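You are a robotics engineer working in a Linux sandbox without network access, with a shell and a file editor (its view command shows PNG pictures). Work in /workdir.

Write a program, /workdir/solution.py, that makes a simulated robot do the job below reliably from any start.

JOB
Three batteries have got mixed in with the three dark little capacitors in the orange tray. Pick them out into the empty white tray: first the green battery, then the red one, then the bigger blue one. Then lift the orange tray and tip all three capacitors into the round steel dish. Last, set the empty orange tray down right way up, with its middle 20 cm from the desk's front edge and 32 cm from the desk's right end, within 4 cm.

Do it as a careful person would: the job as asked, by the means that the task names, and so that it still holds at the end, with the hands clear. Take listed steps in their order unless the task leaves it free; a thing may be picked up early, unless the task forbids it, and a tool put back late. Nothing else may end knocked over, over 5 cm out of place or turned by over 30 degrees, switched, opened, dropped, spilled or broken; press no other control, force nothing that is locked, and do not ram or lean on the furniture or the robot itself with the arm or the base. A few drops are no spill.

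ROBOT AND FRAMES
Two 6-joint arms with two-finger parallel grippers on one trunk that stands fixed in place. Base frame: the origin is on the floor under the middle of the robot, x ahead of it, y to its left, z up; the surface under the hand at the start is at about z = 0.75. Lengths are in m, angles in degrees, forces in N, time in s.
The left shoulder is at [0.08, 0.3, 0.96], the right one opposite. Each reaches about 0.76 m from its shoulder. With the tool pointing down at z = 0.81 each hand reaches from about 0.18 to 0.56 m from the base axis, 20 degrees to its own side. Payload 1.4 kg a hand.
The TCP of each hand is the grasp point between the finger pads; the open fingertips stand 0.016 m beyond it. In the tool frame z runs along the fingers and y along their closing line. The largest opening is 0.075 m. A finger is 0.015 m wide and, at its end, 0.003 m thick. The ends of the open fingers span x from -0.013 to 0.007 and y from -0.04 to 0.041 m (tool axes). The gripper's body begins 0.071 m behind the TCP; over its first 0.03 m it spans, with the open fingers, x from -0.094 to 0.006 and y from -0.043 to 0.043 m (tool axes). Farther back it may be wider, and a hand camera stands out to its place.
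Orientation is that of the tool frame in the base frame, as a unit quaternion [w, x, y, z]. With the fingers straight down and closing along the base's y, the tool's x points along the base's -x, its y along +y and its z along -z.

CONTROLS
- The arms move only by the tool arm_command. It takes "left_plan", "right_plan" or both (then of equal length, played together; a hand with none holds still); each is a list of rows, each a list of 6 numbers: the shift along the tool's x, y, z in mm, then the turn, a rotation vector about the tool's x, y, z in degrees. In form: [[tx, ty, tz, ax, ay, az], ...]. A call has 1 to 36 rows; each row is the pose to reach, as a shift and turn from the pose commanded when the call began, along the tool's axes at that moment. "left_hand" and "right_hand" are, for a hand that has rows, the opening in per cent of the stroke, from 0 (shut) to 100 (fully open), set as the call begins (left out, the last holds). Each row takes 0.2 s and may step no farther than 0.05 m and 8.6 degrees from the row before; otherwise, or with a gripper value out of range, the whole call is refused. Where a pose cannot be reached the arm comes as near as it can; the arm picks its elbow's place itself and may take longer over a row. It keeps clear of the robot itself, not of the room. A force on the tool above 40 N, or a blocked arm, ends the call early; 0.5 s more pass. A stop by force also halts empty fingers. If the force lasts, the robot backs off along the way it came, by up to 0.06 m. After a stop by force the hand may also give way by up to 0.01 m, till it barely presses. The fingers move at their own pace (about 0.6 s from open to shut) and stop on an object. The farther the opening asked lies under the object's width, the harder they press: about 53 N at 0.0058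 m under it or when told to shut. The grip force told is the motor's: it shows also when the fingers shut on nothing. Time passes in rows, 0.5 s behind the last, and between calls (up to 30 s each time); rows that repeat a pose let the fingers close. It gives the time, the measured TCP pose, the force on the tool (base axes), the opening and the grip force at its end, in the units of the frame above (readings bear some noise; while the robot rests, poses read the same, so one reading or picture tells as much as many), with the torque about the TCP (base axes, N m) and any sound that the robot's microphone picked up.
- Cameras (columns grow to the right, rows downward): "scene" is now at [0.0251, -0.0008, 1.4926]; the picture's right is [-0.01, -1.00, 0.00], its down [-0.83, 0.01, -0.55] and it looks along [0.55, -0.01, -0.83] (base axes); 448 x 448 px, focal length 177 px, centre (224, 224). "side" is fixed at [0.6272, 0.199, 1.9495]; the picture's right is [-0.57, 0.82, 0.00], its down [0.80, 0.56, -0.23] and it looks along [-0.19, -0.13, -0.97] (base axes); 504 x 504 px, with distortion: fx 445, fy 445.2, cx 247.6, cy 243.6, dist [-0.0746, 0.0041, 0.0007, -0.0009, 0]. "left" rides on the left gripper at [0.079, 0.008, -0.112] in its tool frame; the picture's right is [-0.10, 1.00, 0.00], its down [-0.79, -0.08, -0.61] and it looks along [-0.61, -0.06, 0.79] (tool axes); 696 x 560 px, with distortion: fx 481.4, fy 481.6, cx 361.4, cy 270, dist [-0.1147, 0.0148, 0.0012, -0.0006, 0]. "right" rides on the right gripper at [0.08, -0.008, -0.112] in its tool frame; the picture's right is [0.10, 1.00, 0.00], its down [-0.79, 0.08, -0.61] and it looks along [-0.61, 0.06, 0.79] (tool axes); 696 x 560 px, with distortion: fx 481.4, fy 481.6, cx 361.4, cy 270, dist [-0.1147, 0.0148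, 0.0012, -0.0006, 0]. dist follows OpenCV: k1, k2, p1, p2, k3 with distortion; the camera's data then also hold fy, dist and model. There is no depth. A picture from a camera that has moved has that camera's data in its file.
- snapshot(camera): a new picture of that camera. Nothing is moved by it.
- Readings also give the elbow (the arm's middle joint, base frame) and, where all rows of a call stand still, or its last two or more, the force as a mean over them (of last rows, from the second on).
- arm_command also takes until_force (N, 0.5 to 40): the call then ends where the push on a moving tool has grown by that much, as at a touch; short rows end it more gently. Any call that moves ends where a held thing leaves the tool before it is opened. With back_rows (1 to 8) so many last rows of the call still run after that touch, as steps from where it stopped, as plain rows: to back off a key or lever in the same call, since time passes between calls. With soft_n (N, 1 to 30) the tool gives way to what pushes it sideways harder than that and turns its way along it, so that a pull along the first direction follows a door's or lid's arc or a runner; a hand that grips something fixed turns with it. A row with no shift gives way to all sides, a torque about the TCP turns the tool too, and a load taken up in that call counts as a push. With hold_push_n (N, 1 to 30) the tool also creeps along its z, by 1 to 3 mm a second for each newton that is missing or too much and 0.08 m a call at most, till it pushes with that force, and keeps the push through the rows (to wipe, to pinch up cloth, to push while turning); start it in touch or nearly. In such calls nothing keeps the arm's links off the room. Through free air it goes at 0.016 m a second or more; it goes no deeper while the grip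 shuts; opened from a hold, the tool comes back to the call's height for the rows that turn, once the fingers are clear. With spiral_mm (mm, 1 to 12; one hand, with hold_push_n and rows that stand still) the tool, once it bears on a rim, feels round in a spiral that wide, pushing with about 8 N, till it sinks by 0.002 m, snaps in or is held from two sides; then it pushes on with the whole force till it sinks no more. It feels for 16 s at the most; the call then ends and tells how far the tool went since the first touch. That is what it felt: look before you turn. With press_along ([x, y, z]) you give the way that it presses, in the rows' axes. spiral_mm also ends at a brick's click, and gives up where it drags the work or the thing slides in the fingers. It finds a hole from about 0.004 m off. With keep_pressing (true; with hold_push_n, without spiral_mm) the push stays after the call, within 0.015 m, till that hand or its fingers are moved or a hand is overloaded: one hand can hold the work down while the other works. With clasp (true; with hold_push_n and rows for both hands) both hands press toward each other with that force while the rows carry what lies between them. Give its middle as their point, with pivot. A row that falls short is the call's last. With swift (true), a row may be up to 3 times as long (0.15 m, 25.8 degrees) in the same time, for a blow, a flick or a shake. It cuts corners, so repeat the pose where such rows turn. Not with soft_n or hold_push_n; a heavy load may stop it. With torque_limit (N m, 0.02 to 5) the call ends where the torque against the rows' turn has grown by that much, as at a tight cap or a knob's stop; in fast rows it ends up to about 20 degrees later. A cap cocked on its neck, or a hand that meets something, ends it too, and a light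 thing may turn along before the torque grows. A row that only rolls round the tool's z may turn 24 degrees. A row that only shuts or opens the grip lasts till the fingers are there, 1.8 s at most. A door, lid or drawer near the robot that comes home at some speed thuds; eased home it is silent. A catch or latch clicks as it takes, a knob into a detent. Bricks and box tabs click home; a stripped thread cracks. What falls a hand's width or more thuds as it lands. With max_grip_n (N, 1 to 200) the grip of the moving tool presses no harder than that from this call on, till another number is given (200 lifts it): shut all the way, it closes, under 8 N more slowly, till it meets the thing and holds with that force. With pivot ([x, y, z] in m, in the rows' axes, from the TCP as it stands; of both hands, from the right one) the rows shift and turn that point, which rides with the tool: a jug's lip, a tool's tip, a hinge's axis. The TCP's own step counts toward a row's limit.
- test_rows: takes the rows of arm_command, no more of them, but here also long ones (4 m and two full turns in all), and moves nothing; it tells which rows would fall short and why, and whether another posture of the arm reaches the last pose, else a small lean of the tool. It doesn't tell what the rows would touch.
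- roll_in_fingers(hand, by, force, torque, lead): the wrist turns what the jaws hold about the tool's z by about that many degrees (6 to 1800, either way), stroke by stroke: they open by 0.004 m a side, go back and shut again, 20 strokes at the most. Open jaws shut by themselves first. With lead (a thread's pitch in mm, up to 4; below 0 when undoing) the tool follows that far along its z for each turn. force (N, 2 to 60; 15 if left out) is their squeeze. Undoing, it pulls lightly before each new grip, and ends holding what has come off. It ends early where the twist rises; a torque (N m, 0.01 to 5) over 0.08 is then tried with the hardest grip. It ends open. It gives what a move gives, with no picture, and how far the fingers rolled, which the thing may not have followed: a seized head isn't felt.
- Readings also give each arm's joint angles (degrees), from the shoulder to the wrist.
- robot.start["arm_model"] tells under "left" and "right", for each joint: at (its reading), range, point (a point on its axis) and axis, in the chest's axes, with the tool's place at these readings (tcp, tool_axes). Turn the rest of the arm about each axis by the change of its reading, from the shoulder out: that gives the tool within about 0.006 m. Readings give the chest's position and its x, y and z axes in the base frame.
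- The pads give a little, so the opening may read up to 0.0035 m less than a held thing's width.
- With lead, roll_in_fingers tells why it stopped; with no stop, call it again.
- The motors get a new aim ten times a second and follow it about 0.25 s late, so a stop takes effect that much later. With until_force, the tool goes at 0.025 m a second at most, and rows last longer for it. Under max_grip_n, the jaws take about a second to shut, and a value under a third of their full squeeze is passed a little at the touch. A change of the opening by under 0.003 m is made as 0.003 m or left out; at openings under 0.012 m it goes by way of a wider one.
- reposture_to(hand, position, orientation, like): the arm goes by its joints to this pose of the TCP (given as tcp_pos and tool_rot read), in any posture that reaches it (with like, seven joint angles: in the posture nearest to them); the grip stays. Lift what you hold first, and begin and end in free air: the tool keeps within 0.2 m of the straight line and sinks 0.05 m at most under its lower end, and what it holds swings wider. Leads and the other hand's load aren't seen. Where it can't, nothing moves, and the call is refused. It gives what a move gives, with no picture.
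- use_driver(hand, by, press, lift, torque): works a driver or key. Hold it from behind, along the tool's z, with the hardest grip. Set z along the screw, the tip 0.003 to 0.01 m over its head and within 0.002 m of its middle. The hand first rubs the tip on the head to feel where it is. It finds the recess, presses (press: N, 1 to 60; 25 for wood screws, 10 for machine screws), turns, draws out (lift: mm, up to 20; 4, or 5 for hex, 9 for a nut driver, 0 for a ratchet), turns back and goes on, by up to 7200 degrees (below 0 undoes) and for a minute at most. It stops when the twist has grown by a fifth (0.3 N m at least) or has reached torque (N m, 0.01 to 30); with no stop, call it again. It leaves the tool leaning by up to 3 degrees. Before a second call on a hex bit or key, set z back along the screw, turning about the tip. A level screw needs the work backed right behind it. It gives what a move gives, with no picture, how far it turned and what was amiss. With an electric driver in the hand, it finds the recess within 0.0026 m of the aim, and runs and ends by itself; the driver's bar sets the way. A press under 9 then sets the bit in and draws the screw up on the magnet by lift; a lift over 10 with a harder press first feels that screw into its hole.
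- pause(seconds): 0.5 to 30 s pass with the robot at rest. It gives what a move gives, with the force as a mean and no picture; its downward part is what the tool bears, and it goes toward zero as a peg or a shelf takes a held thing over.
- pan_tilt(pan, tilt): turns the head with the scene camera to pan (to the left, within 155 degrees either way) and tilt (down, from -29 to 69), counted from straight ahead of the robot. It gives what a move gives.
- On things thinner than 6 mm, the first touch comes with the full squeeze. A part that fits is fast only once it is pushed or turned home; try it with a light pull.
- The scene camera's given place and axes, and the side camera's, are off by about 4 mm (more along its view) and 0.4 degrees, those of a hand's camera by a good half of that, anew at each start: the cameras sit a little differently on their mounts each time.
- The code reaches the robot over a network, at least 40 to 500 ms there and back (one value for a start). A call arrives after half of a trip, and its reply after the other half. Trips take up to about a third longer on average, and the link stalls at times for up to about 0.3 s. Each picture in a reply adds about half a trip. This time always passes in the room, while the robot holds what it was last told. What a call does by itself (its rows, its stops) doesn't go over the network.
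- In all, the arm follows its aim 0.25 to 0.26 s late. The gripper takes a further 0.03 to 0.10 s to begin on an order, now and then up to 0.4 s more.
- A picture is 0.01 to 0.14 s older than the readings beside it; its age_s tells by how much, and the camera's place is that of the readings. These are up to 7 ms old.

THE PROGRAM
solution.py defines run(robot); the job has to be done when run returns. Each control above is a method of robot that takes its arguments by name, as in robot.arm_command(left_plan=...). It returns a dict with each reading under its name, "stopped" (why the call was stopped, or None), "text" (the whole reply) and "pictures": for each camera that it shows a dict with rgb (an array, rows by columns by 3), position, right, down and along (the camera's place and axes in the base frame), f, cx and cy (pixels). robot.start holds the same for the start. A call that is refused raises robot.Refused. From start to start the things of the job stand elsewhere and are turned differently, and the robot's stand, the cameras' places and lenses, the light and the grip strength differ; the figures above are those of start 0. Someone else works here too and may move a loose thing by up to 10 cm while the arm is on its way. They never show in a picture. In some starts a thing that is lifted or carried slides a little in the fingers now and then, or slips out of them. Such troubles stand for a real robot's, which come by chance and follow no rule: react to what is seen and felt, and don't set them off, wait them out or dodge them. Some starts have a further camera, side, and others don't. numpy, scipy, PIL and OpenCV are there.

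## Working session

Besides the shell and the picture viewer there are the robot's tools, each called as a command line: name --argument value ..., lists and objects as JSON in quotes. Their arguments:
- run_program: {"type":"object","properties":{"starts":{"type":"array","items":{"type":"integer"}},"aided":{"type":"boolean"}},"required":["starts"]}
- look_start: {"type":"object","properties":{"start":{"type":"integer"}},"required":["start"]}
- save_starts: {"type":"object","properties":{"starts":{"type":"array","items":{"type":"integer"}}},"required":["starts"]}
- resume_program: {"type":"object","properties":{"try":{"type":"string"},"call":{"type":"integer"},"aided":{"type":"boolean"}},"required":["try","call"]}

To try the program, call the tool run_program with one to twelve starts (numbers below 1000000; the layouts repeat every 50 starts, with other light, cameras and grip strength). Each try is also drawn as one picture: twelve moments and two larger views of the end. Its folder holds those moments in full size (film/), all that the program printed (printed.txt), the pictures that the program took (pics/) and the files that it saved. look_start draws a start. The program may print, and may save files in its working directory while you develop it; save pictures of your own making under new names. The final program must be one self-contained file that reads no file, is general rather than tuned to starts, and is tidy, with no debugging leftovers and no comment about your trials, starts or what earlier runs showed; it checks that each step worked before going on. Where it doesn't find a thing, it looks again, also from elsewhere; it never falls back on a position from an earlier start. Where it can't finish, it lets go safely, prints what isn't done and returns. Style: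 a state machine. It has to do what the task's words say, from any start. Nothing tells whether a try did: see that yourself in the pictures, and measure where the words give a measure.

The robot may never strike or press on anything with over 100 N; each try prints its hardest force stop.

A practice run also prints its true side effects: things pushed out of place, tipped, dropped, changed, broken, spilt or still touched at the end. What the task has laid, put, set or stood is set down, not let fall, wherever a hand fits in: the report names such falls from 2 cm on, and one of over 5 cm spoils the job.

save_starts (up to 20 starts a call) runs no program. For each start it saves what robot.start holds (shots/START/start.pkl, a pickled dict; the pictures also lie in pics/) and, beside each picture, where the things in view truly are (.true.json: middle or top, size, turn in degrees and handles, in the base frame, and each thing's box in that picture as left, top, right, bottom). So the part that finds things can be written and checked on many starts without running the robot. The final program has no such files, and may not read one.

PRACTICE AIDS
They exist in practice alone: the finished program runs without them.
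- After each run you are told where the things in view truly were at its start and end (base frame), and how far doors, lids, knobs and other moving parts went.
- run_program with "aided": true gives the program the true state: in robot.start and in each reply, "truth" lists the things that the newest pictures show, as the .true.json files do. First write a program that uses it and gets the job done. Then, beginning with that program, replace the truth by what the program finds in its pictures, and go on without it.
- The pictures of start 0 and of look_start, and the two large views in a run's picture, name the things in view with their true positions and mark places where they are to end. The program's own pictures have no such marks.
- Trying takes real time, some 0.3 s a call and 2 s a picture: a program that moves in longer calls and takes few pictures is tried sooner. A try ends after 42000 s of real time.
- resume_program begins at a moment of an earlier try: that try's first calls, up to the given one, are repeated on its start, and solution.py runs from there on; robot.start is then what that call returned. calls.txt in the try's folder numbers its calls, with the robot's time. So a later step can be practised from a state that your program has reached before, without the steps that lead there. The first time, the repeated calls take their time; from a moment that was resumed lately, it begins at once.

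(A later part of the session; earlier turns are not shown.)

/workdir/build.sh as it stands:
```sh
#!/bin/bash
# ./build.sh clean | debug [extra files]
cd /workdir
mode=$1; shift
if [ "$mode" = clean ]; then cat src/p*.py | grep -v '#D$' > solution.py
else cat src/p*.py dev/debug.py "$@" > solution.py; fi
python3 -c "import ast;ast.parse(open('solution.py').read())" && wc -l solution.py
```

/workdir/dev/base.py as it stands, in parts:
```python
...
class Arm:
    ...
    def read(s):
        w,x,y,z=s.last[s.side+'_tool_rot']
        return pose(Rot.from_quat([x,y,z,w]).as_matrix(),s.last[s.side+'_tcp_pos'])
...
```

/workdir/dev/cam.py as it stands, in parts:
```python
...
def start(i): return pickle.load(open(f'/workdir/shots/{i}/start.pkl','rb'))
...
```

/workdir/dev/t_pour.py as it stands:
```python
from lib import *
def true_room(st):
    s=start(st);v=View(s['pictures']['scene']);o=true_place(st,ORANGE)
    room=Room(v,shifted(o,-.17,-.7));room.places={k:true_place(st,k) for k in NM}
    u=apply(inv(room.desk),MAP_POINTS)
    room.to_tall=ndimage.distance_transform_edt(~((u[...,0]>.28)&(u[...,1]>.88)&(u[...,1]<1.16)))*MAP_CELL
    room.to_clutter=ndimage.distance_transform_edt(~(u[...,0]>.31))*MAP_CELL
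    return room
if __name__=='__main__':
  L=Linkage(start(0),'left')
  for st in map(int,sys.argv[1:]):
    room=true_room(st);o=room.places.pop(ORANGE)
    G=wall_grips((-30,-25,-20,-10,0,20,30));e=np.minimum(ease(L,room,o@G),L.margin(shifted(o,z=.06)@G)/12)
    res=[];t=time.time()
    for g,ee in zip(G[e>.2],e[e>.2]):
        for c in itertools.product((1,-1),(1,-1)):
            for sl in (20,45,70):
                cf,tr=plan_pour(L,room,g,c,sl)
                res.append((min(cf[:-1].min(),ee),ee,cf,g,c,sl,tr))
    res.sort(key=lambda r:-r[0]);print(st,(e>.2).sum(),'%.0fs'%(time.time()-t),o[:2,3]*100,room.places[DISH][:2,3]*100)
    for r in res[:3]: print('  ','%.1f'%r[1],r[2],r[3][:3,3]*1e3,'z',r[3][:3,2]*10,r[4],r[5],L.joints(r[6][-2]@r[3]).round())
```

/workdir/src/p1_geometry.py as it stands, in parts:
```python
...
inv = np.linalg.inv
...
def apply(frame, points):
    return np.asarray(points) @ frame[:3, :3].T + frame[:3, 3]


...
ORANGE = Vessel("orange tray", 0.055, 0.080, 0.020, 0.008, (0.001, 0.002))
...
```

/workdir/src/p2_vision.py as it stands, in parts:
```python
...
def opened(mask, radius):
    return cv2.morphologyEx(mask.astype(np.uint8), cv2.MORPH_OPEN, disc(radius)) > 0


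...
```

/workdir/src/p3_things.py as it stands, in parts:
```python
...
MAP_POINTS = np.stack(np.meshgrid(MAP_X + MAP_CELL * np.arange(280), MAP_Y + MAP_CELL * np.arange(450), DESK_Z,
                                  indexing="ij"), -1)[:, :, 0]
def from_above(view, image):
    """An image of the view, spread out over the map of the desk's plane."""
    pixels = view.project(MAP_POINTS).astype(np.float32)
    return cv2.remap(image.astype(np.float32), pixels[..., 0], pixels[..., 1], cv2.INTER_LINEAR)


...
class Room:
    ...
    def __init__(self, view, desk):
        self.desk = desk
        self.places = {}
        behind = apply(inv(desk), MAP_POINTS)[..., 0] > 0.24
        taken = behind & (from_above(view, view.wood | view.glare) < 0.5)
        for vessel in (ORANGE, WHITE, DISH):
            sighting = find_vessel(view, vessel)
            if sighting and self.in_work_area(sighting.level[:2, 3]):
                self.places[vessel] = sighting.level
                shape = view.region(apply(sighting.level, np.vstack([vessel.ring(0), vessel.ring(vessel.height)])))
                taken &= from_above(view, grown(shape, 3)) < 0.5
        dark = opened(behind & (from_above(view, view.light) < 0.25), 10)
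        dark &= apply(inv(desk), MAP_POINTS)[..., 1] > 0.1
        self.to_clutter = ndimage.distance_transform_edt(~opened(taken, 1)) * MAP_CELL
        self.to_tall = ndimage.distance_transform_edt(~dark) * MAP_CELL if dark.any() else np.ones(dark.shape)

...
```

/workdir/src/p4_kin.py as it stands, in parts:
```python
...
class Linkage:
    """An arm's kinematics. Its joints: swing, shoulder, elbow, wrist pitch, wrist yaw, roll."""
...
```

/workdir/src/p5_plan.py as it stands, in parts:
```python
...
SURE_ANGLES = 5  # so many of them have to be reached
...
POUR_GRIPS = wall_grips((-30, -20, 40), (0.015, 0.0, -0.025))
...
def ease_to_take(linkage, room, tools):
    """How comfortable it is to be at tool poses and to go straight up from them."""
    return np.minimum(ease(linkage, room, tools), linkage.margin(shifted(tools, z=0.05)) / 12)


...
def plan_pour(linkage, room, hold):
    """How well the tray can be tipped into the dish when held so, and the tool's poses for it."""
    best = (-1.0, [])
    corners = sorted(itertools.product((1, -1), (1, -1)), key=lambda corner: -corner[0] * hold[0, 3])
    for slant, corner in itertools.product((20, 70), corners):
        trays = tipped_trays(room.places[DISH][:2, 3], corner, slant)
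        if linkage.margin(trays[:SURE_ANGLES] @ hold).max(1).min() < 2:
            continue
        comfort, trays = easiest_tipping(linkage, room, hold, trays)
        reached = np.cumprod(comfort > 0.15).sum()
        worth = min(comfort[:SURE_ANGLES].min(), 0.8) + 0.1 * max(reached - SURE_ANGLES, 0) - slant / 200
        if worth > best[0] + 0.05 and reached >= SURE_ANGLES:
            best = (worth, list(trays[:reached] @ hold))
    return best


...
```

View /workdir/dev/m1.png

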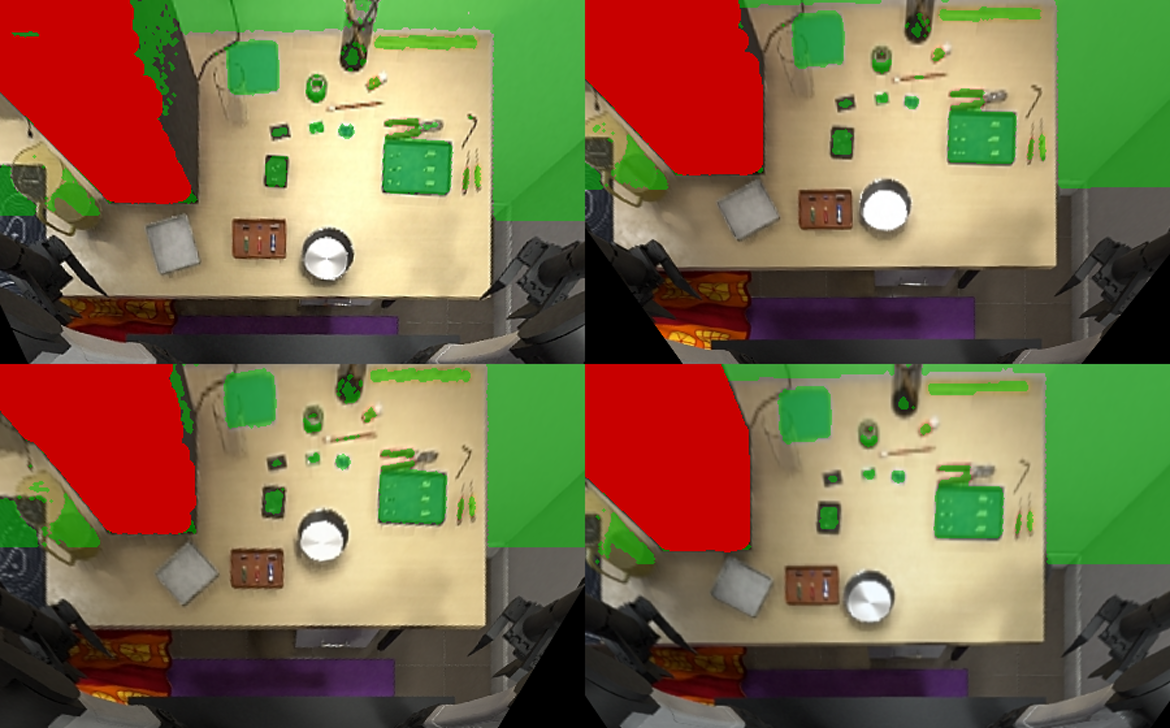

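```bash
cd /workdir; python3 - <<'E'
p='/workdir/src/p3_things.py';s=open(p).read()
s=s.replace("taken = behind & (from_above(view, view.wood | view.glare) < 0.5)","taken = behind & (from_above(view, view.wood & (view.light > 0.45) | view.glare) < 0.5)")
s=s.replace("(from_above(view, view.light) < 0.25), 10)","(from_above(view, view.light) < 0.38), 12)")
s=s.replace('''        dark &= apply(inv(desk), MAP_POINTS)[..., 1] > 0.1
''','''        dark &= apply(inv(desk), MAP_POINTS)[..., 1] > 0.1
''')
s=s.replace("        dark = opened(behind & (from","        dark = opened(taken & (from")
open(p,'w').write(s)
p='/workdir/src/p5_plan.py';s=open(p).read()
s=s.replace('''        worth = min(comfort[:SURE_ANGLES].min(), 0.8) + 0.1 * max(reached - SURE_ANGLES, 0) - slant / 200
        if worth > best[0] + 0.05 and reached >= SURE_ANGLES:
            best = (worth, list(trays[:reached] @ hold))
''','''        worth = min(comfort[:SURE_ANGLES].min(), 0.8) * (1 if slant == 20 else 0.5)
        if worth > best[0] and reached >= SURE_ANGLES:
            best = (worth, list(trays[:reached] @ hold))
        if worth > 0.5:
            break
''')
open(p,'w').write(s)
E
cd dev; python3 - <<'E'
from t_pour import *
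L=Linkage(start(0),'left')
for st in range(50):
    room=true_room(st);o=room.places.pop(ORANGE)
    e=ease_to_take(L,room,o@POUR_GRIPS)
    for k in np.flatnonzero(e>.2):
        w,tools=plan_pour(L,room,POUR_GRIPS[k])
        if min(w,e[k])>.6:break
    d=-(tools[0]@inv(POUR_GRIPS[k]))[2,:3];sl=round(np.degrees(np.arctan2(-d[0],-d[1])))
    if k or sl!=20 or len(tools)<6 or w<.8: print(st,k,POUR_GRIPS[k][:2,3]*1e3,round(w,2),len(tools),sl)
E
cd ..; ./build.sh debug
```

```text
6 22 [-53.5  17.2] 0.7 6 20
1157 solution.py
```

run_program --starts '[6,2,4,5,7,8,9,10,11,12]' --aided true

```text
start 6: the program ran to its end; ended at 143 s after 86 calls; force stops 0; side effects: cap tray tipped; cap tray is still touched; picture: runs/010_start6/film.png
truly, at the start (base frame, m): small battery middle [0.555, 0.14, 0.759], turned 0.0 degrees; battery tray middle [0.555, 0.314, 0.758], turned -138.0 degrees; small battery middle [0.555, 0.1, 0.759], turned 0.0 degrees; aa battery middle [0.555, 0.06, 0.761], turned 0.0 degrees; capacitor tray middle [0.57, 0.1, 0.76], turned -90.0 degrees; steel parts dish middle [0.647, -0.095, 0.771], turned -20.0 degrees; capacitor middle [0.605, 0.149, 0.759], turned -90.0 degrees; capacitor middle [0.605, 0.064, 0.76], turned -90.0 degrees; bare desk strip top [0.53, -0.03, 0.75], turned -90.0 degrees; power resistor middle [0.736, -0.408, 0.758], turned -84.0 degrees; parts tray middle [0.785, -0.37, 0.758], turned -92.0 degrees; power resistor middle [0.78, -0.41, 0.758], turned -89.0 degrees; plastic jug middle [0.634, 0.637, 0.818], turned -10.0 degrees; precision screwdriver middle [0.773, -0.521, 0.756], turned -6.0 degrees; case screw middle [0.752, 0.058, 0.756], turned 50.0 degrees
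truly, at the end (base frame, m): small battery middle [0.547, 0.335, 0.759], turned 1.0 degrees; battery tray middle [0.555, 0.314, 0.758], turned -138.0 degrees; small battery middle [0.548, 0.311, 0.759], turned 0.0 degrees; aa battery middle [0.542, 0.282, 0.761], turned 133.0 degrees; capacitor tray middle [0.68, -0.102, 0.866], turned -98.0 degrees; steel parts dish middle [0.647, -0.095, 0.771], turned -20.0 degrees; capacitor middle [0.634, -0.148, 0.769], turned -7.0 degrees; capacitor middle [0.638, -0.069, 0.77], turned -103.0 degrees; bare desk strip top [0.53, -0.03, 0.75], turned -90.0 degrees; screw tray middle [0.775, 0.05, 0.756], turned -94.0 degrees; glass fuse middle [0.742, -0.302, 0.757], turned -98.0 degrees; spare circuit board middle [0.91, -0.07, 0.754], turned -82.0 degrees; salvaged circuit board middle [0.9, -0.16, 0.754], turned -104.0 degrees; battery cover middle [0.9, 0.04, 0.752], turned -78.0 degrees; parts tray middle [0.785, -0.37, 0.758], turned -92.0 degrees; pencil middle [0.975, -0.185, 0.754], turned -84.0 degrees
Not done: the left arm was stopped: it fell short

start 2: the program ran to its end; ended at 192 s after 121 calls; force stops 0; side effects: none; picture: runs/010_start2/film.png
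truly, at the start (base frame, m): small battery middle [0.555, 0.19, 0.759], turned 0.0 degrees; battery tray middle [0.57, 0.383, 0.758], turned 28.0 degrees; small battery middle [0.555, 0.15, 0.759], turned 0.0 degrees; aa battery middle [0.555, 0.11, 0.761], turned 0.0 degrees; capacitor tray middle [0.57, 0.15, 0.76], turned -90.0 degrees; steel parts dish middle [0.563, -0.029, 0.771], turned 99.0 degrees; capacitor middle [0.605, 0.199, 0.759], turned -90.0 degrees; capacitor middle [0.605, 0.114, 0.76], turned -90.0 degrees; bare desk strip top [0.53, 0.02, 0.75], turned -90.0 degrees; power resistor middle [0.736, -0.358, 0.758], turned -84.0 degrees; power resistor middle [0.78, -0.36, 0.758], turned -89.0 degrees; blown fuse middle [0.782, -0.254, 0.757], turned -88.0 degrees; parts tray middle [0.785, -0.32, 0.758], turned -92.0 degrees; precision screwdriver middle [0.773, -0.471, 0.756], turned -6.0 degrees; case screw middle [0.752, 0.108, 0.756], turned 50.0 degrees; precision screwdriver middle [0.783, -0.504, 0.756], turned 3.0 degrees
truly, at the end (base frame, m): small battery middle [0.567, 0.415, 0.759], turned 1.0 degrees; battery tray middle [0.57, 0.385, 0.758], turned 28.0 degrees; small battery middle [0.56, 0.384, 0.759], turned 0.0 degrees; aa battery middle [0.545, 0.352, 0.761], turned -1.0 degrees; capacitor tray middle [0.603, -0.23, 0.76], turned -88.0 degrees; steel parts dish middle [0.563, -0.029, 0.771], turned 99.0 degrees; capacitor middle [0.515, -0.005, 0.769], turned 60.0 degrees; capacitor middle [0.586, 0.018, 0.768], turned -40.0 degrees; capacitor middle [0.567, -0.005, 0.77], turned -66.0 degrees; bare desk strip top [0.53, 0.02, 0.75], turned -90.0 degrees
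truly, parts that move: computer power button slides from 0 (shut) to 2 (open) mm: -0 at the start, -0 to -0 on the way, -0 at the end
off goal [2.6 5.8]

start 4: the program ran to its end; ended at 73 s after 51 calls; force stops 0; side effects: none; picture: runs/010_start4/film.png
truly, at the start (base frame, m): small battery middle [0.505, 0.14, 0.759], turned 0.0 degrees; battery tray middle [0.521, 0.38, 0.758], turned -18.0 degrees; small battery middle [0.505, 0.1, 0.759], turned 0.0 degrees; aa battery middle [0.505, 0.06, 0.761], turned 0.0 degrees; capacitor tray middle [0.52, 0.1, 0.76], turned -90.0 degrees; steel parts dish middle [0.46, -0.1, 0.771], turned -90.0 degrees; capacitor middle [0.555, 0.149, 0.759], turned -90.0 degrees; capacitor middle [0.558, 0.109, 0.758], turned -90.0 degrees; capacitor middle [0.555, 0.064, 0.76], turned -90.0 degrees; bare desk strip top [0.48, -0.03, 0.75], turned -90.0 degrees; power resistor middle [0.686, -0.408, 0.758], turned -84.0 degrees; parts tray middle [0.735, -0.37, 0.758], turned -92.0 degrees; power resistor middle [0.73, -0.41, 0.758], turned -89.0 degrees; precision screwdriver middle [0.723, -0.521, 0.756], turned -6.0 degrees; plastic jug middle [0.584, 0.637, 0.818], turned -10.0 degrees; computer power button middle [0.655, 0.497, 1.121], slid to -0.0 (shut 0.0, open 0.002)
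truly, at the end (base frame, m): small battery middle [0.51, 0.417, 0.759], turned 1.0 degrees; battery tray middle [0.521, 0.382, 0.758], turned -18.0 degrees; small battery middle [0.513, 0.388, 0.759], turned -2.0 degrees; aa battery middle [0.503, 0.033, 0.761], turned -1.0 degrees; capacitor tray middle [0.52, 0.095, 0.76], turned -91.0 degrees; steel parts dish middle [0.46, -0.1, 0.771], turned -90.0 degrees; capacitor middle [0.555, 0.143, 0.759], turned -91.0 degrees; capacitor middle [0.558, 0.103, 0.758], turned -91.0 degrees; capacitor middle [0.554, 0.058, 0.76], turned -91.0 degrees; bare desk strip top [0.48, -0.03, 0.75], turned -90.0 degrees; screw tray middle [0.725, 0.05, 0.756], turned -94.0 degrees; battery cover middle [0.85, 0.04, 0.752], turned -78.0 degrees; spare circuit board middle [0.86, -0.07, 0.754], turned -82.0 degrees; salvaged circuit board middle [0.85, -0.16, 0.754], turned -104.0 degrees; tumbler middle [0.9, 0.17, 0.796], turned -90.0 degrees; glass fuse middle [0.772, -0.305, 0.757], turned -78.0 degrees
truly, parts that move: computer power button slides from 0 (shut) to 2 (open) mm: -0 at the start, -0 to -0 on the way, -0 at the end
Not done: missed

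start 5: the program crashed; ended at 63 s after 45 calls; force stops 0; side effects: none; picture: runs/010_start5/film.png
truly, at the start (base frame, m): small battery middle [0.505, 0.14, 0.759], turned 0.0 degrees; battery tray middle [0.525, 0.345, 0.758], turned 164.0 degrees; small battery middle [0.505, 0.1, 0.759], turned 0.0 degrees; aa battery middle [0.505, 0.06, 0.761], turned 0.0 degrees; capacitor tray middle [0.52, 0.1, 0.76], turned -90.0 degrees; steel parts dish middle [0.453, -0.087, 0.771], turned 82.0 degrees; capacitor middle [0.555, 0.149, 0.759], turned -90.0 degrees; capacitor middle [0.558, 0.109, 0.758], turned -90.0 degrees; capacitor middle [0.555, 0.064, 0.76], turned -90.0 degrees; bare desk strip top [0.48, -0.03, 0.75], turned -90.0 degrees; glass fuse middle [0.692, -0.302, 0.757], turned -98.0 degrees; power resistor middle [0.686, -0.408, 0.758], turned -84.0 degrees; blown fuse middle [0.732, -0.304, 0.757], turned -88.0 degrees; parts tray middle [0.735, -0.37, 0.758], turned -92.0 degrees; power resistor middle [0.73, -0.41, 0.758], turned -89.0 degrees; precision screwdriver middle [0.723, -0.521, 0.756], turned -6.0 degrees
truly, at the end (base frame, m): small battery middle [0.513, 0.372, 0.759], turned 0.0 degrees; battery tray middle [0.525, 0.345, 0.758], turned 164.0 degrees; small battery middle [0.518, 0.342, 0.759], turned -3.0 degrees; aa battery middle [0.506, 0.059, 0.761], turned 1.0 degrees; capacitor tray middle [0.52, 0.091, 0.76], turned -89.0 degrees; steel parts dish middle [0.453, -0.087, 0.771], turned 82.0 degrees; capacitor middle [0.555, 0.143, 0.759], turned -89.0 degrees; capacitor middle [0.558, 0.101, 0.758], turned -89.0 degrees; capacitor middle [0.556, 0.055, 0.76], turned -89.0 degrees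; bare desk strip top [0.48, -0.03, 0.75], turned -90.0 degrees; case screw middle [0.702, 0.058, 0.756], turned 50.0 degrees; case screw middle [0.716, 0.047, 0.756], turned -50.0 degrees; screw tray middle [0.725, 0.05, 0.756], turned -94.0 degrees; case screw middle [0.729, 0.056, 0.756], turned 5.0 degrees; case screw middle [0.743, 0.044, 0.756], turned -10.0 degrees; battery cover middle [0.85, 0.04, 0.752], turned -78.0 degrees
Traceback (most recent call last):
  File "solution.py", line 1155, in run
    (globals().get('experiment') or _run)(robot)
    ~~~~~~~~~~~~~~~~~~~~~~~~~~~~~~~~~~~~~^^^^^^^
  File "solution.py", line 1118, in run
    state = state()
  File "solution.py", line 985, in pick_battery
    dbg("   battery", frame[:3, 3] * 1e3, yaw_of(frame)); dbg_truth(self.robot, 'small battery', 'aa battery')  #D
                      ~~~~~^^^^^^^
TypeError: 'NoneType' object is not subscriptable

start 7: the program ran to its end; ended at 56 s after 31 calls; force stops 0; side effects: cell old is still touched; cap tray is still touched; battery is still touched; picture: runs/010_start7/film.png
truly, at the start (base frame, m): small battery middle [0.455, 0.24, 0.759], turned 0.0 degrees; battery tray middle [0.465, 0.476, 0.758], turned 154.0 degrees; small battery middle [0.455, 0.2, 0.759], turned 0.0 degrees; aa battery middle [0.455, 0.16, 0.761], turned 0.0 degrees; capacitor tray middle [0.47, 0.2, 0.76], turned -90.0 degrees; steel parts dish middle [0.449, 0.013, 0.771], turned 87.0 degrees; capacitor middle [0.505, 0.249, 0.759], turned -90.0 degrees; capacitor middle [0.508, 0.209, 0.758], turned -90.0 degrees; capacitor middle [0.505, 0.164, 0.76], turned -90.0 degrees; bare desk strip top [0.43, 0.07, 0.75], turned -90.0 degrees; power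 resistor middle [0.636, -0.308, 0.758], turned -84.0 degrees; glass fuse middle [0.642, -0.202, 0.757], turned -98.0 degrees; precision screwdriver middle [0.673, -0.421, 0.756], turned -6.0 degrees; power resistor middle [0.68, -0.31, 0.758], turned -89.0 degrees; case screw middle [0.652, 0.158, 0.756], turned 50.0 degrees; parts tray middle [0.685, -0.27, 0.758], turned -92.0 degrees
truly, at the end (base frame, m): small battery middle [0.46, 0.496, 0.759], turned 1.0 degrees; battery tray middle [0.465, 0.476, 0.758], turned 154.0 degrees; small battery middle [0.453, 0.174, 0.759], turned 1.0 degrees; aa battery middle [0.456, 0.162, 0.762], turned 1.0 degrees; capacitor tray middle [0.469, 0.192, 0.76], turned -89.0 degrees; steel parts dish middle [0.449, 0.013, 0.771], turned 87.0 degrees; capacitor middle [0.503, 0.242, 0.759], turned -89.0 degrees; capacitor middle [0.506, 0.202, 0.758], turned -89.0 degrees; capacitor middle [0.504, 0.158, 0.76], turned -89.0 degrees; bare desk strip top [0.43, 0.07, 0.75], turned -90.0 degrees; case screw middle [0.652, 0.158, 0.756], turned 50.0 degrees; case screw middle [0.666, 0.147, 0.756], turned -50.0 degrees; screw tray middle [0.675, 0.15, 0.756], turned -94.0 degrees; case screw middle [0.679, 0.156, 0.756], turned 5.0 degrees; case screw middle [0.693, 0.144, 0.756], turned -10.0 degrees; battery cover middle [0.8, 0.14, 0.752], turned -78.0 degrees
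Not done: missed

start 8: the program ran to its end; ended at 213 s after 120 calls; force stops 0; side effects: none; picture: runs/010_start8/film.png
truly, at the start (base frame, m): small battery middle [0.555, 0.24, 0.759], turned 0.0 degrees; battery tray middle [0.557, 0.422, 0.758], turned -161.0 degrees; small battery middle [0.555, 0.2, 0.759], turned 0.0 degrees; aa battery middle [0.555, 0.16, 0.761], turned 0.0 degrees; capacitor tray middle [0.57, 0.2, 0.76], turned -90.0 degrees; steel parts dish middle [0.492, 0.008, 0.771], turned -108.0 degrees; capacitor middle [0.605, 0.249, 0.759], turned -90.0 degrees; capacitor middle [0.608, 0.209, 0.758], turned -90.0 degrees; capacitor middle [0.605, 0.164, 0.76], turned -90.0 degrees; bare desk strip top [0.53, 0.07, 0.75], turned -90.0 degrees; power resistor middle [0.736, -0.308, 0.758], turned -84.0 degrees; glass fuse middle [0.742, -0.202, 0.757], turned -98.0 degrees; precision screwdriver middle [0.773, -0.421, 0.756], turned -6.0 degrees; power resistor middle [0.78, -0.31, 0.758], turned -89.0 degrees; case screw middle [0.752, 0.158, 0.756], turned 50.0 degrees; parts tray middle [0.785, -0.27, 0.758], turned -92.0 degrees
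truly, at the end (base frame, m): small battery middle [0.549, 0.453, 0.759], turned 0.0 degrees; battery tray middle [0.557, 0.422, 0.758], turned -161.0 degrees; small battery middle [0.549, 0.425, 0.759], turned 0.0 degrees; aa battery middle [0.538, 0.391, 0.761], turned -1.0 degrees; capacitor tray middle [0.612, -0.182, 0.76], turned -88.0 degrees; steel parts dish middle [0.492, 0.008, 0.771], turned -108.0 degrees; capacitor middle [0.484, 0.05, 0.769], turned -90.0 degrees; capacitor middle [0.495, 0.028, 0.768], turned -171.0 degrees; capacitor middle [0.517, 0.016, 0.77], turned 174.0 degrees; bare desk strip top [0.53, 0.07, 0.75], turned -90.0 degrees
truly, parts that move: computer power button slides from 0 (shut) to 2 (open) mm: -0 at the start, -0 to -0 on the way, -0 at the end
off goal [13.8  5.6]

start 9: the program ran to its end; ended at 51 s after 31 calls; force stops 0; side effects: cell old is still touched; battery is still touched; picture: runs/010_start9/film.png
truly, at the start (base frame, m): small battery middle [0.455, 0.19, 0.759], turned 0.0 degrees; battery tray middle [0.476, 0.402, 0.758], turned 164.0 degrees; small battery middle [0.455, 0.15, 0.759], turned 0.0 degrees; aa battery middle [0.455, 0.11, 0.761], turned 0.0 degrees; capacitor tray middle [0.47, 0.15, 0.76], turned -90.0 degrees; steel parts dish middle [0.512, -0.041, 0.771], turned 94.0 degrees; capacitor middle [0.505, 0.199, 0.759], turned -90.0 degrees; capacitor middle [0.508, 0.159, 0.758], turned -90.0 degrees; capacitor middle [0.505, 0.114, 0.76], turned -90.0 degrees; bare desk strip top [0.43, 0.02, 0.75], turned -90.0 degrees; power resistor middle [0.636, -0.358, 0.758], turned -84.0 degrees; glass fuse middle [0.642, -0.252, 0.757], turned -98.0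 degrees; power resistor middle [0.68, -0.36, 0.758], turned -89.0 degrees; blown fuse middle [0.682, -0.254, 0.757], turned -88.0 degrees; parts tray middle [0.685, -0.32, 0.758], turned -92.0 degrees; precision screwdriver middle [0.673, -0.471, 0.756], turned -6.0 degrees
truly, at the end (base frame, m): small battery middle [0.466, 0.434, 0.759], turned 0.0 degrees; battery tray middle [0.476, 0.402, 0.758], turned 164.0 degrees; small battery middle [0.457, 0.089, 0.759], turned 2.0 degrees; aa battery middle [0.457, 0.078, 0.762], turned 2.0 degrees; capacitor tray middle [0.473, 0.137, 0.76], turned -90.0 degrees; steel parts dish middle [0.512, -0.041, 0.771], turned 94.0 degrees; capacitor middle [0.508, 0.187, 0.759], turned -90.0 degrees; capacitor middle [0.511, 0.147, 0.758], turned -90.0 degrees; capacitor middle [0.509, 0.102, 0.76], turned -90.0 degrees; bare desk strip top [0.43, 0.02, 0.75], turned -90.0 degrees; case screw middle [0.666, 0.097, 0.756], turned -50.0 degrees; screw tray middle [0.675, 0.1, 0.756], turned -94.0 degrees; case screw middle [0.679, 0.106, 0.756], turned 5.0 degrees; case screw middle [0.693, 0.094, 0.756], turned -10.0 degrees; battery cover middle [0.8, 0.09, 0.752], turned -78.0 degrees; spare circuit board middle [0.81, -0.02, 0.754], turned -82.0 degrees
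Not done: missed

start 10: the program ran to its end; ended at 106 s after 61 calls; force stops 0; side effects: none; picture: runs/010_start10/film.png
truly, at the start (base frame, m): small battery middle [0.505, 0.19, 0.759], turned 0.0 degrees; battery tray middle [0.512, 0.426, 0.758], turned -148.0 degrees; small battery middle [0.505, 0.15, 0.759], turned 0.0 degrees; aa battery middle [0.505, 0.11, 0.761], turned 0.0 degrees; capacitor tray middle [0.52, 0.15, 0.76], turned -90.0 degrees; steel parts dish middle [0.459, -0.035, 0.771], turned 10.0 degrees; capacitor middle [0.555, 0.199, 0.759], turned -90.0 degrees; capacitor middle [0.555, 0.114, 0.76], turned -90.0 degrees; bare desk strip top [0.48, 0.02, 0.75], turned -90.0 degrees; power resistor middle [0.686, -0.358, 0.758], turned -84.0 degrees; glass fuse middle [0.692, -0.252, 0.757], turned -98.0 degrees; power resistor middle [0.73, -0.36, 0.758], turned -89.0 degrees; blown fuse middle [0.732, -0.254, 0.757], turned -88.0 degrees; parts tray middle [0.735, -0.32, 0.758], turned -92.0 degrees; precision screwdriver middle [0.723, -0.471, 0.756], turned -6.0 degrees; case screw middle [0.702, 0.108, 0.756], turned 50.0 degrees
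truly, at the end (base frame, m): small battery middle [0.502, 0.453, 0.759], turned 0.0 degrees; battery tray middle [0.511, 0.428, 0.758], turned -148.0 degrees; small battery middle [0.501, 0.432, 0.759], turned 0.0 degrees; aa battery middle [0.489, 0.406, 0.777], turned 1.0 degrees; capacitor tray middle [0.501, 0.471, 0.776], turned -88.0 degrees; steel parts dish middle [0.459, -0.035, 0.771], turned 10.0 degrees; capacitor middle [0.535, 0.521, 0.775], turned -88.0 degrees; capacitor middle [0.539, 0.482, 0.774], turned -88.0 degrees; capacitor middle [0.538, 0.436, 0.776], turned -88.0 degrees; bare desk strip top [0.48, 0.02, 0.75], turned -90.0 degrees; plastic jug middle [0.584, 0.687, 0.818], turned -10.0 degrees; computer power button middle [0.655, 0.547, 1.121], slid to -0.0 (shut 0.0, open 0.002); computer tower middle [0.801, 0.467, 0.935], turned -90.0 degrees; case screw middle [0.702, 0.108, 0.756], turned 50.0 degrees; case screw middle [0.729, 0.106, 0.756], turned 5.0 degrees; case screw middle [0.716, 0.097, 0.756], turned -50.0 degrees
truly, parts that move: computer power button slides from 0 (shut) to 2 (open) mm: -0 at the start, -0 to -0 on the way, -0 at the end
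Not done: the white tray is not found

start 11: the program ran to its end; ended at 87 s after 61 calls; force stops 0; side effects: none; picture: runs/010_start11/film.png
truly, at the start (base frame, m): small battery middle [0.505, 0.19, 0.759], turned 0.0 degrees; battery tray middle [0.503, 0.352, 0.758], turned 112.0 degrees; small battery middle [0.505, 0.15, 0.759], turned 0.0 degrees; aa battery middle [0.505, 0.11, 0.761], turned 0.0 degrees; capacitor tray middle [0.52, 0.15, 0.76], turned -90.0 degrees; steel parts dish middle [0.444, -0.041, 0.771], turned -87.0 degrees; capacitor middle [0.555, 0.199, 0.759], turned -90.0 degrees; capacitor middle [0.555, 0.114, 0.76], turned -90.0 degrees; bare desk strip top [0.48, 0.02, 0.75], turned -90.0 degrees; power resistor middle [0.686, -0.358, 0.758], turned -84.0 degrees; glass fuse middle [0.692, -0.252, 0.757], turned -98.0 degrees; power resistor middle [0.73, -0.36, 0.758], turned -89.0 degrees; blown fuse middle [0.732, -0.254, 0.757], turned -88.0 degrees; parts tray middle [0.735, -0.32, 0.758], turned -92.0 degrees; precision screwdriver middle [0.723, -0.471, 0.756], turned -6.0 degrees; case screw middle [0.702, 0.108, 0.756], turned 50.0 degrees
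truly, at the end (base frame, m): small battery middle [0.49, 0.382, 0.759], turned 1.0 degrees; battery tray middle [0.503, 0.352, 0.758], turned 112.0 degrees; small battery middle [0.499, 0.354, 0.759], turned -1.0 degrees; aa battery middle [0.488, 0.321, 0.774], turned 0.0 degrees; capacitor tray middle [0.502, 0.391, 0.776], turned -90.0 degrees; steel parts dish middle [0.444, -0.041, 0.771], turned -87.0 degrees; capacitor middle [0.537, 0.44, 0.776], turned -89.0 degrees; capacitor middle [0.54, 0.4, 0.773], turned -89.0 degrees; capacitor middle [0.537, 0.355, 0.774], turned -90.0 degrees; bare desk strip top [0.48, 0.02, 0.75], turned -90.0 degrees; case screw middle [0.702, 0.108, 0.756], turned 50.0 degrees; plastic jug middle [0.584, 0.687, 0.818], turned -10.0 degrees; computer tower middle [0.801, 0.467, 0.935], turned -90.0 degrees; computer power button middle [0.655, 0.547, 1.121], slid to -0.0 (shut 0.0, open 0.002); case screw middle [0.716, 0.097, 0.756], turned -50.0 degrees; screw tray middle [0.725, 0.1, 0.756], turned -94.0 degrees
truly, parts that move: computer power button slides from 0 (shut) to 2 (open) mm: -0 at the start, -0 to -0 on the way, -0 at the end
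Not done: the white tray is not found

start 12: the program ran to its end; ended at 201 s after 119 calls; force stops 0; side effects: none; picture: runs/010_start12/film.png
truly, at the start (base frame, m): small battery middle [0.455, 0.24, 0.759], turned 0.0 degrees; battery tray middle [0.452, 0.475, 0.758], turned 83.0 degrees; small battery middle [0.455, 0.2, 0.759], turned 0.0 degrees; aa battery middle [0.455, 0.16, 0.761], turned 0.0 degrees; capacitor tray middle [0.47, 0.2, 0.76], turned -90.0 degrees; steel parts dish middle [0.418, 0.018, 0.771], turned -171.0 degrees; capacitor middle [0.505, 0.249, 0.759], turned -90.0 degrees; capacitor middle [0.505, 0.164, 0.76], turned -90.0 degrees; bare desk strip top [0.43, 0.07, 0.75], turned -90.0 degrees; power resistor middle [0.636, -0.308, 0.758], turned -84.0 degrees; glass fuse middle [0.642, -0.202, 0.757], turned -98.0 degrees; precision screwdriver middle [0.673, -0.421, 0.756], turned -6.0 degrees; power resistor middle [0.68, -0.31, 0.758], turned -89.0 degrees; parts tray middle [0.685, -0.27, 0.758], turned -92.0 degrees; blown fuse middle [0.682, -0.204, 0.757], turned -88.0 degrees; screw tray middle [0.675, 0.15, 0.756], turned -94.0 degrees
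truly, at the end (base frame, m): small battery middle [0.443, 0.5, 0.759], turned 0.0 degrees; battery tray middle [0.451, 0.474, 0.758], turned 83.0 degrees; small battery middle [0.442, 0.475, 0.759], turned 0.0 degrees; aa battery middle [0.429, 0.437, 0.761], turned 0.0 degrees; capacitor tray middle [0.509, -0.188, 0.76], turned -91.0 degrees; steel parts dish middle [0.418, 0.018, 0.771], turned -171.0 degrees; capacitor middle [0.465, 0.031, 0.769], turned 121.0 degrees; capacitor middle [0.403, 0.032, 0.777], turned 119.0 degrees; capacitor middle [0.405, 0.032, 0.77], turned -47.0 degrees; bare desk strip top [0.43, 0.07, 0.75], turned -90.0 degrees; plastic jug middle [0.534, 0.737, 0.818], turned -10.0 degrees; computer power button middle [0.605, 0.597, 1.121], slid to -0.0 (shut 0.0, open 0.002)
truly, parts that move: computer power button slides from 0 (shut) to 2 (open) mm: -0 at the start, -0 to -0 on the way, -0 at the end
off goal [ 9.8 -3.5]
```

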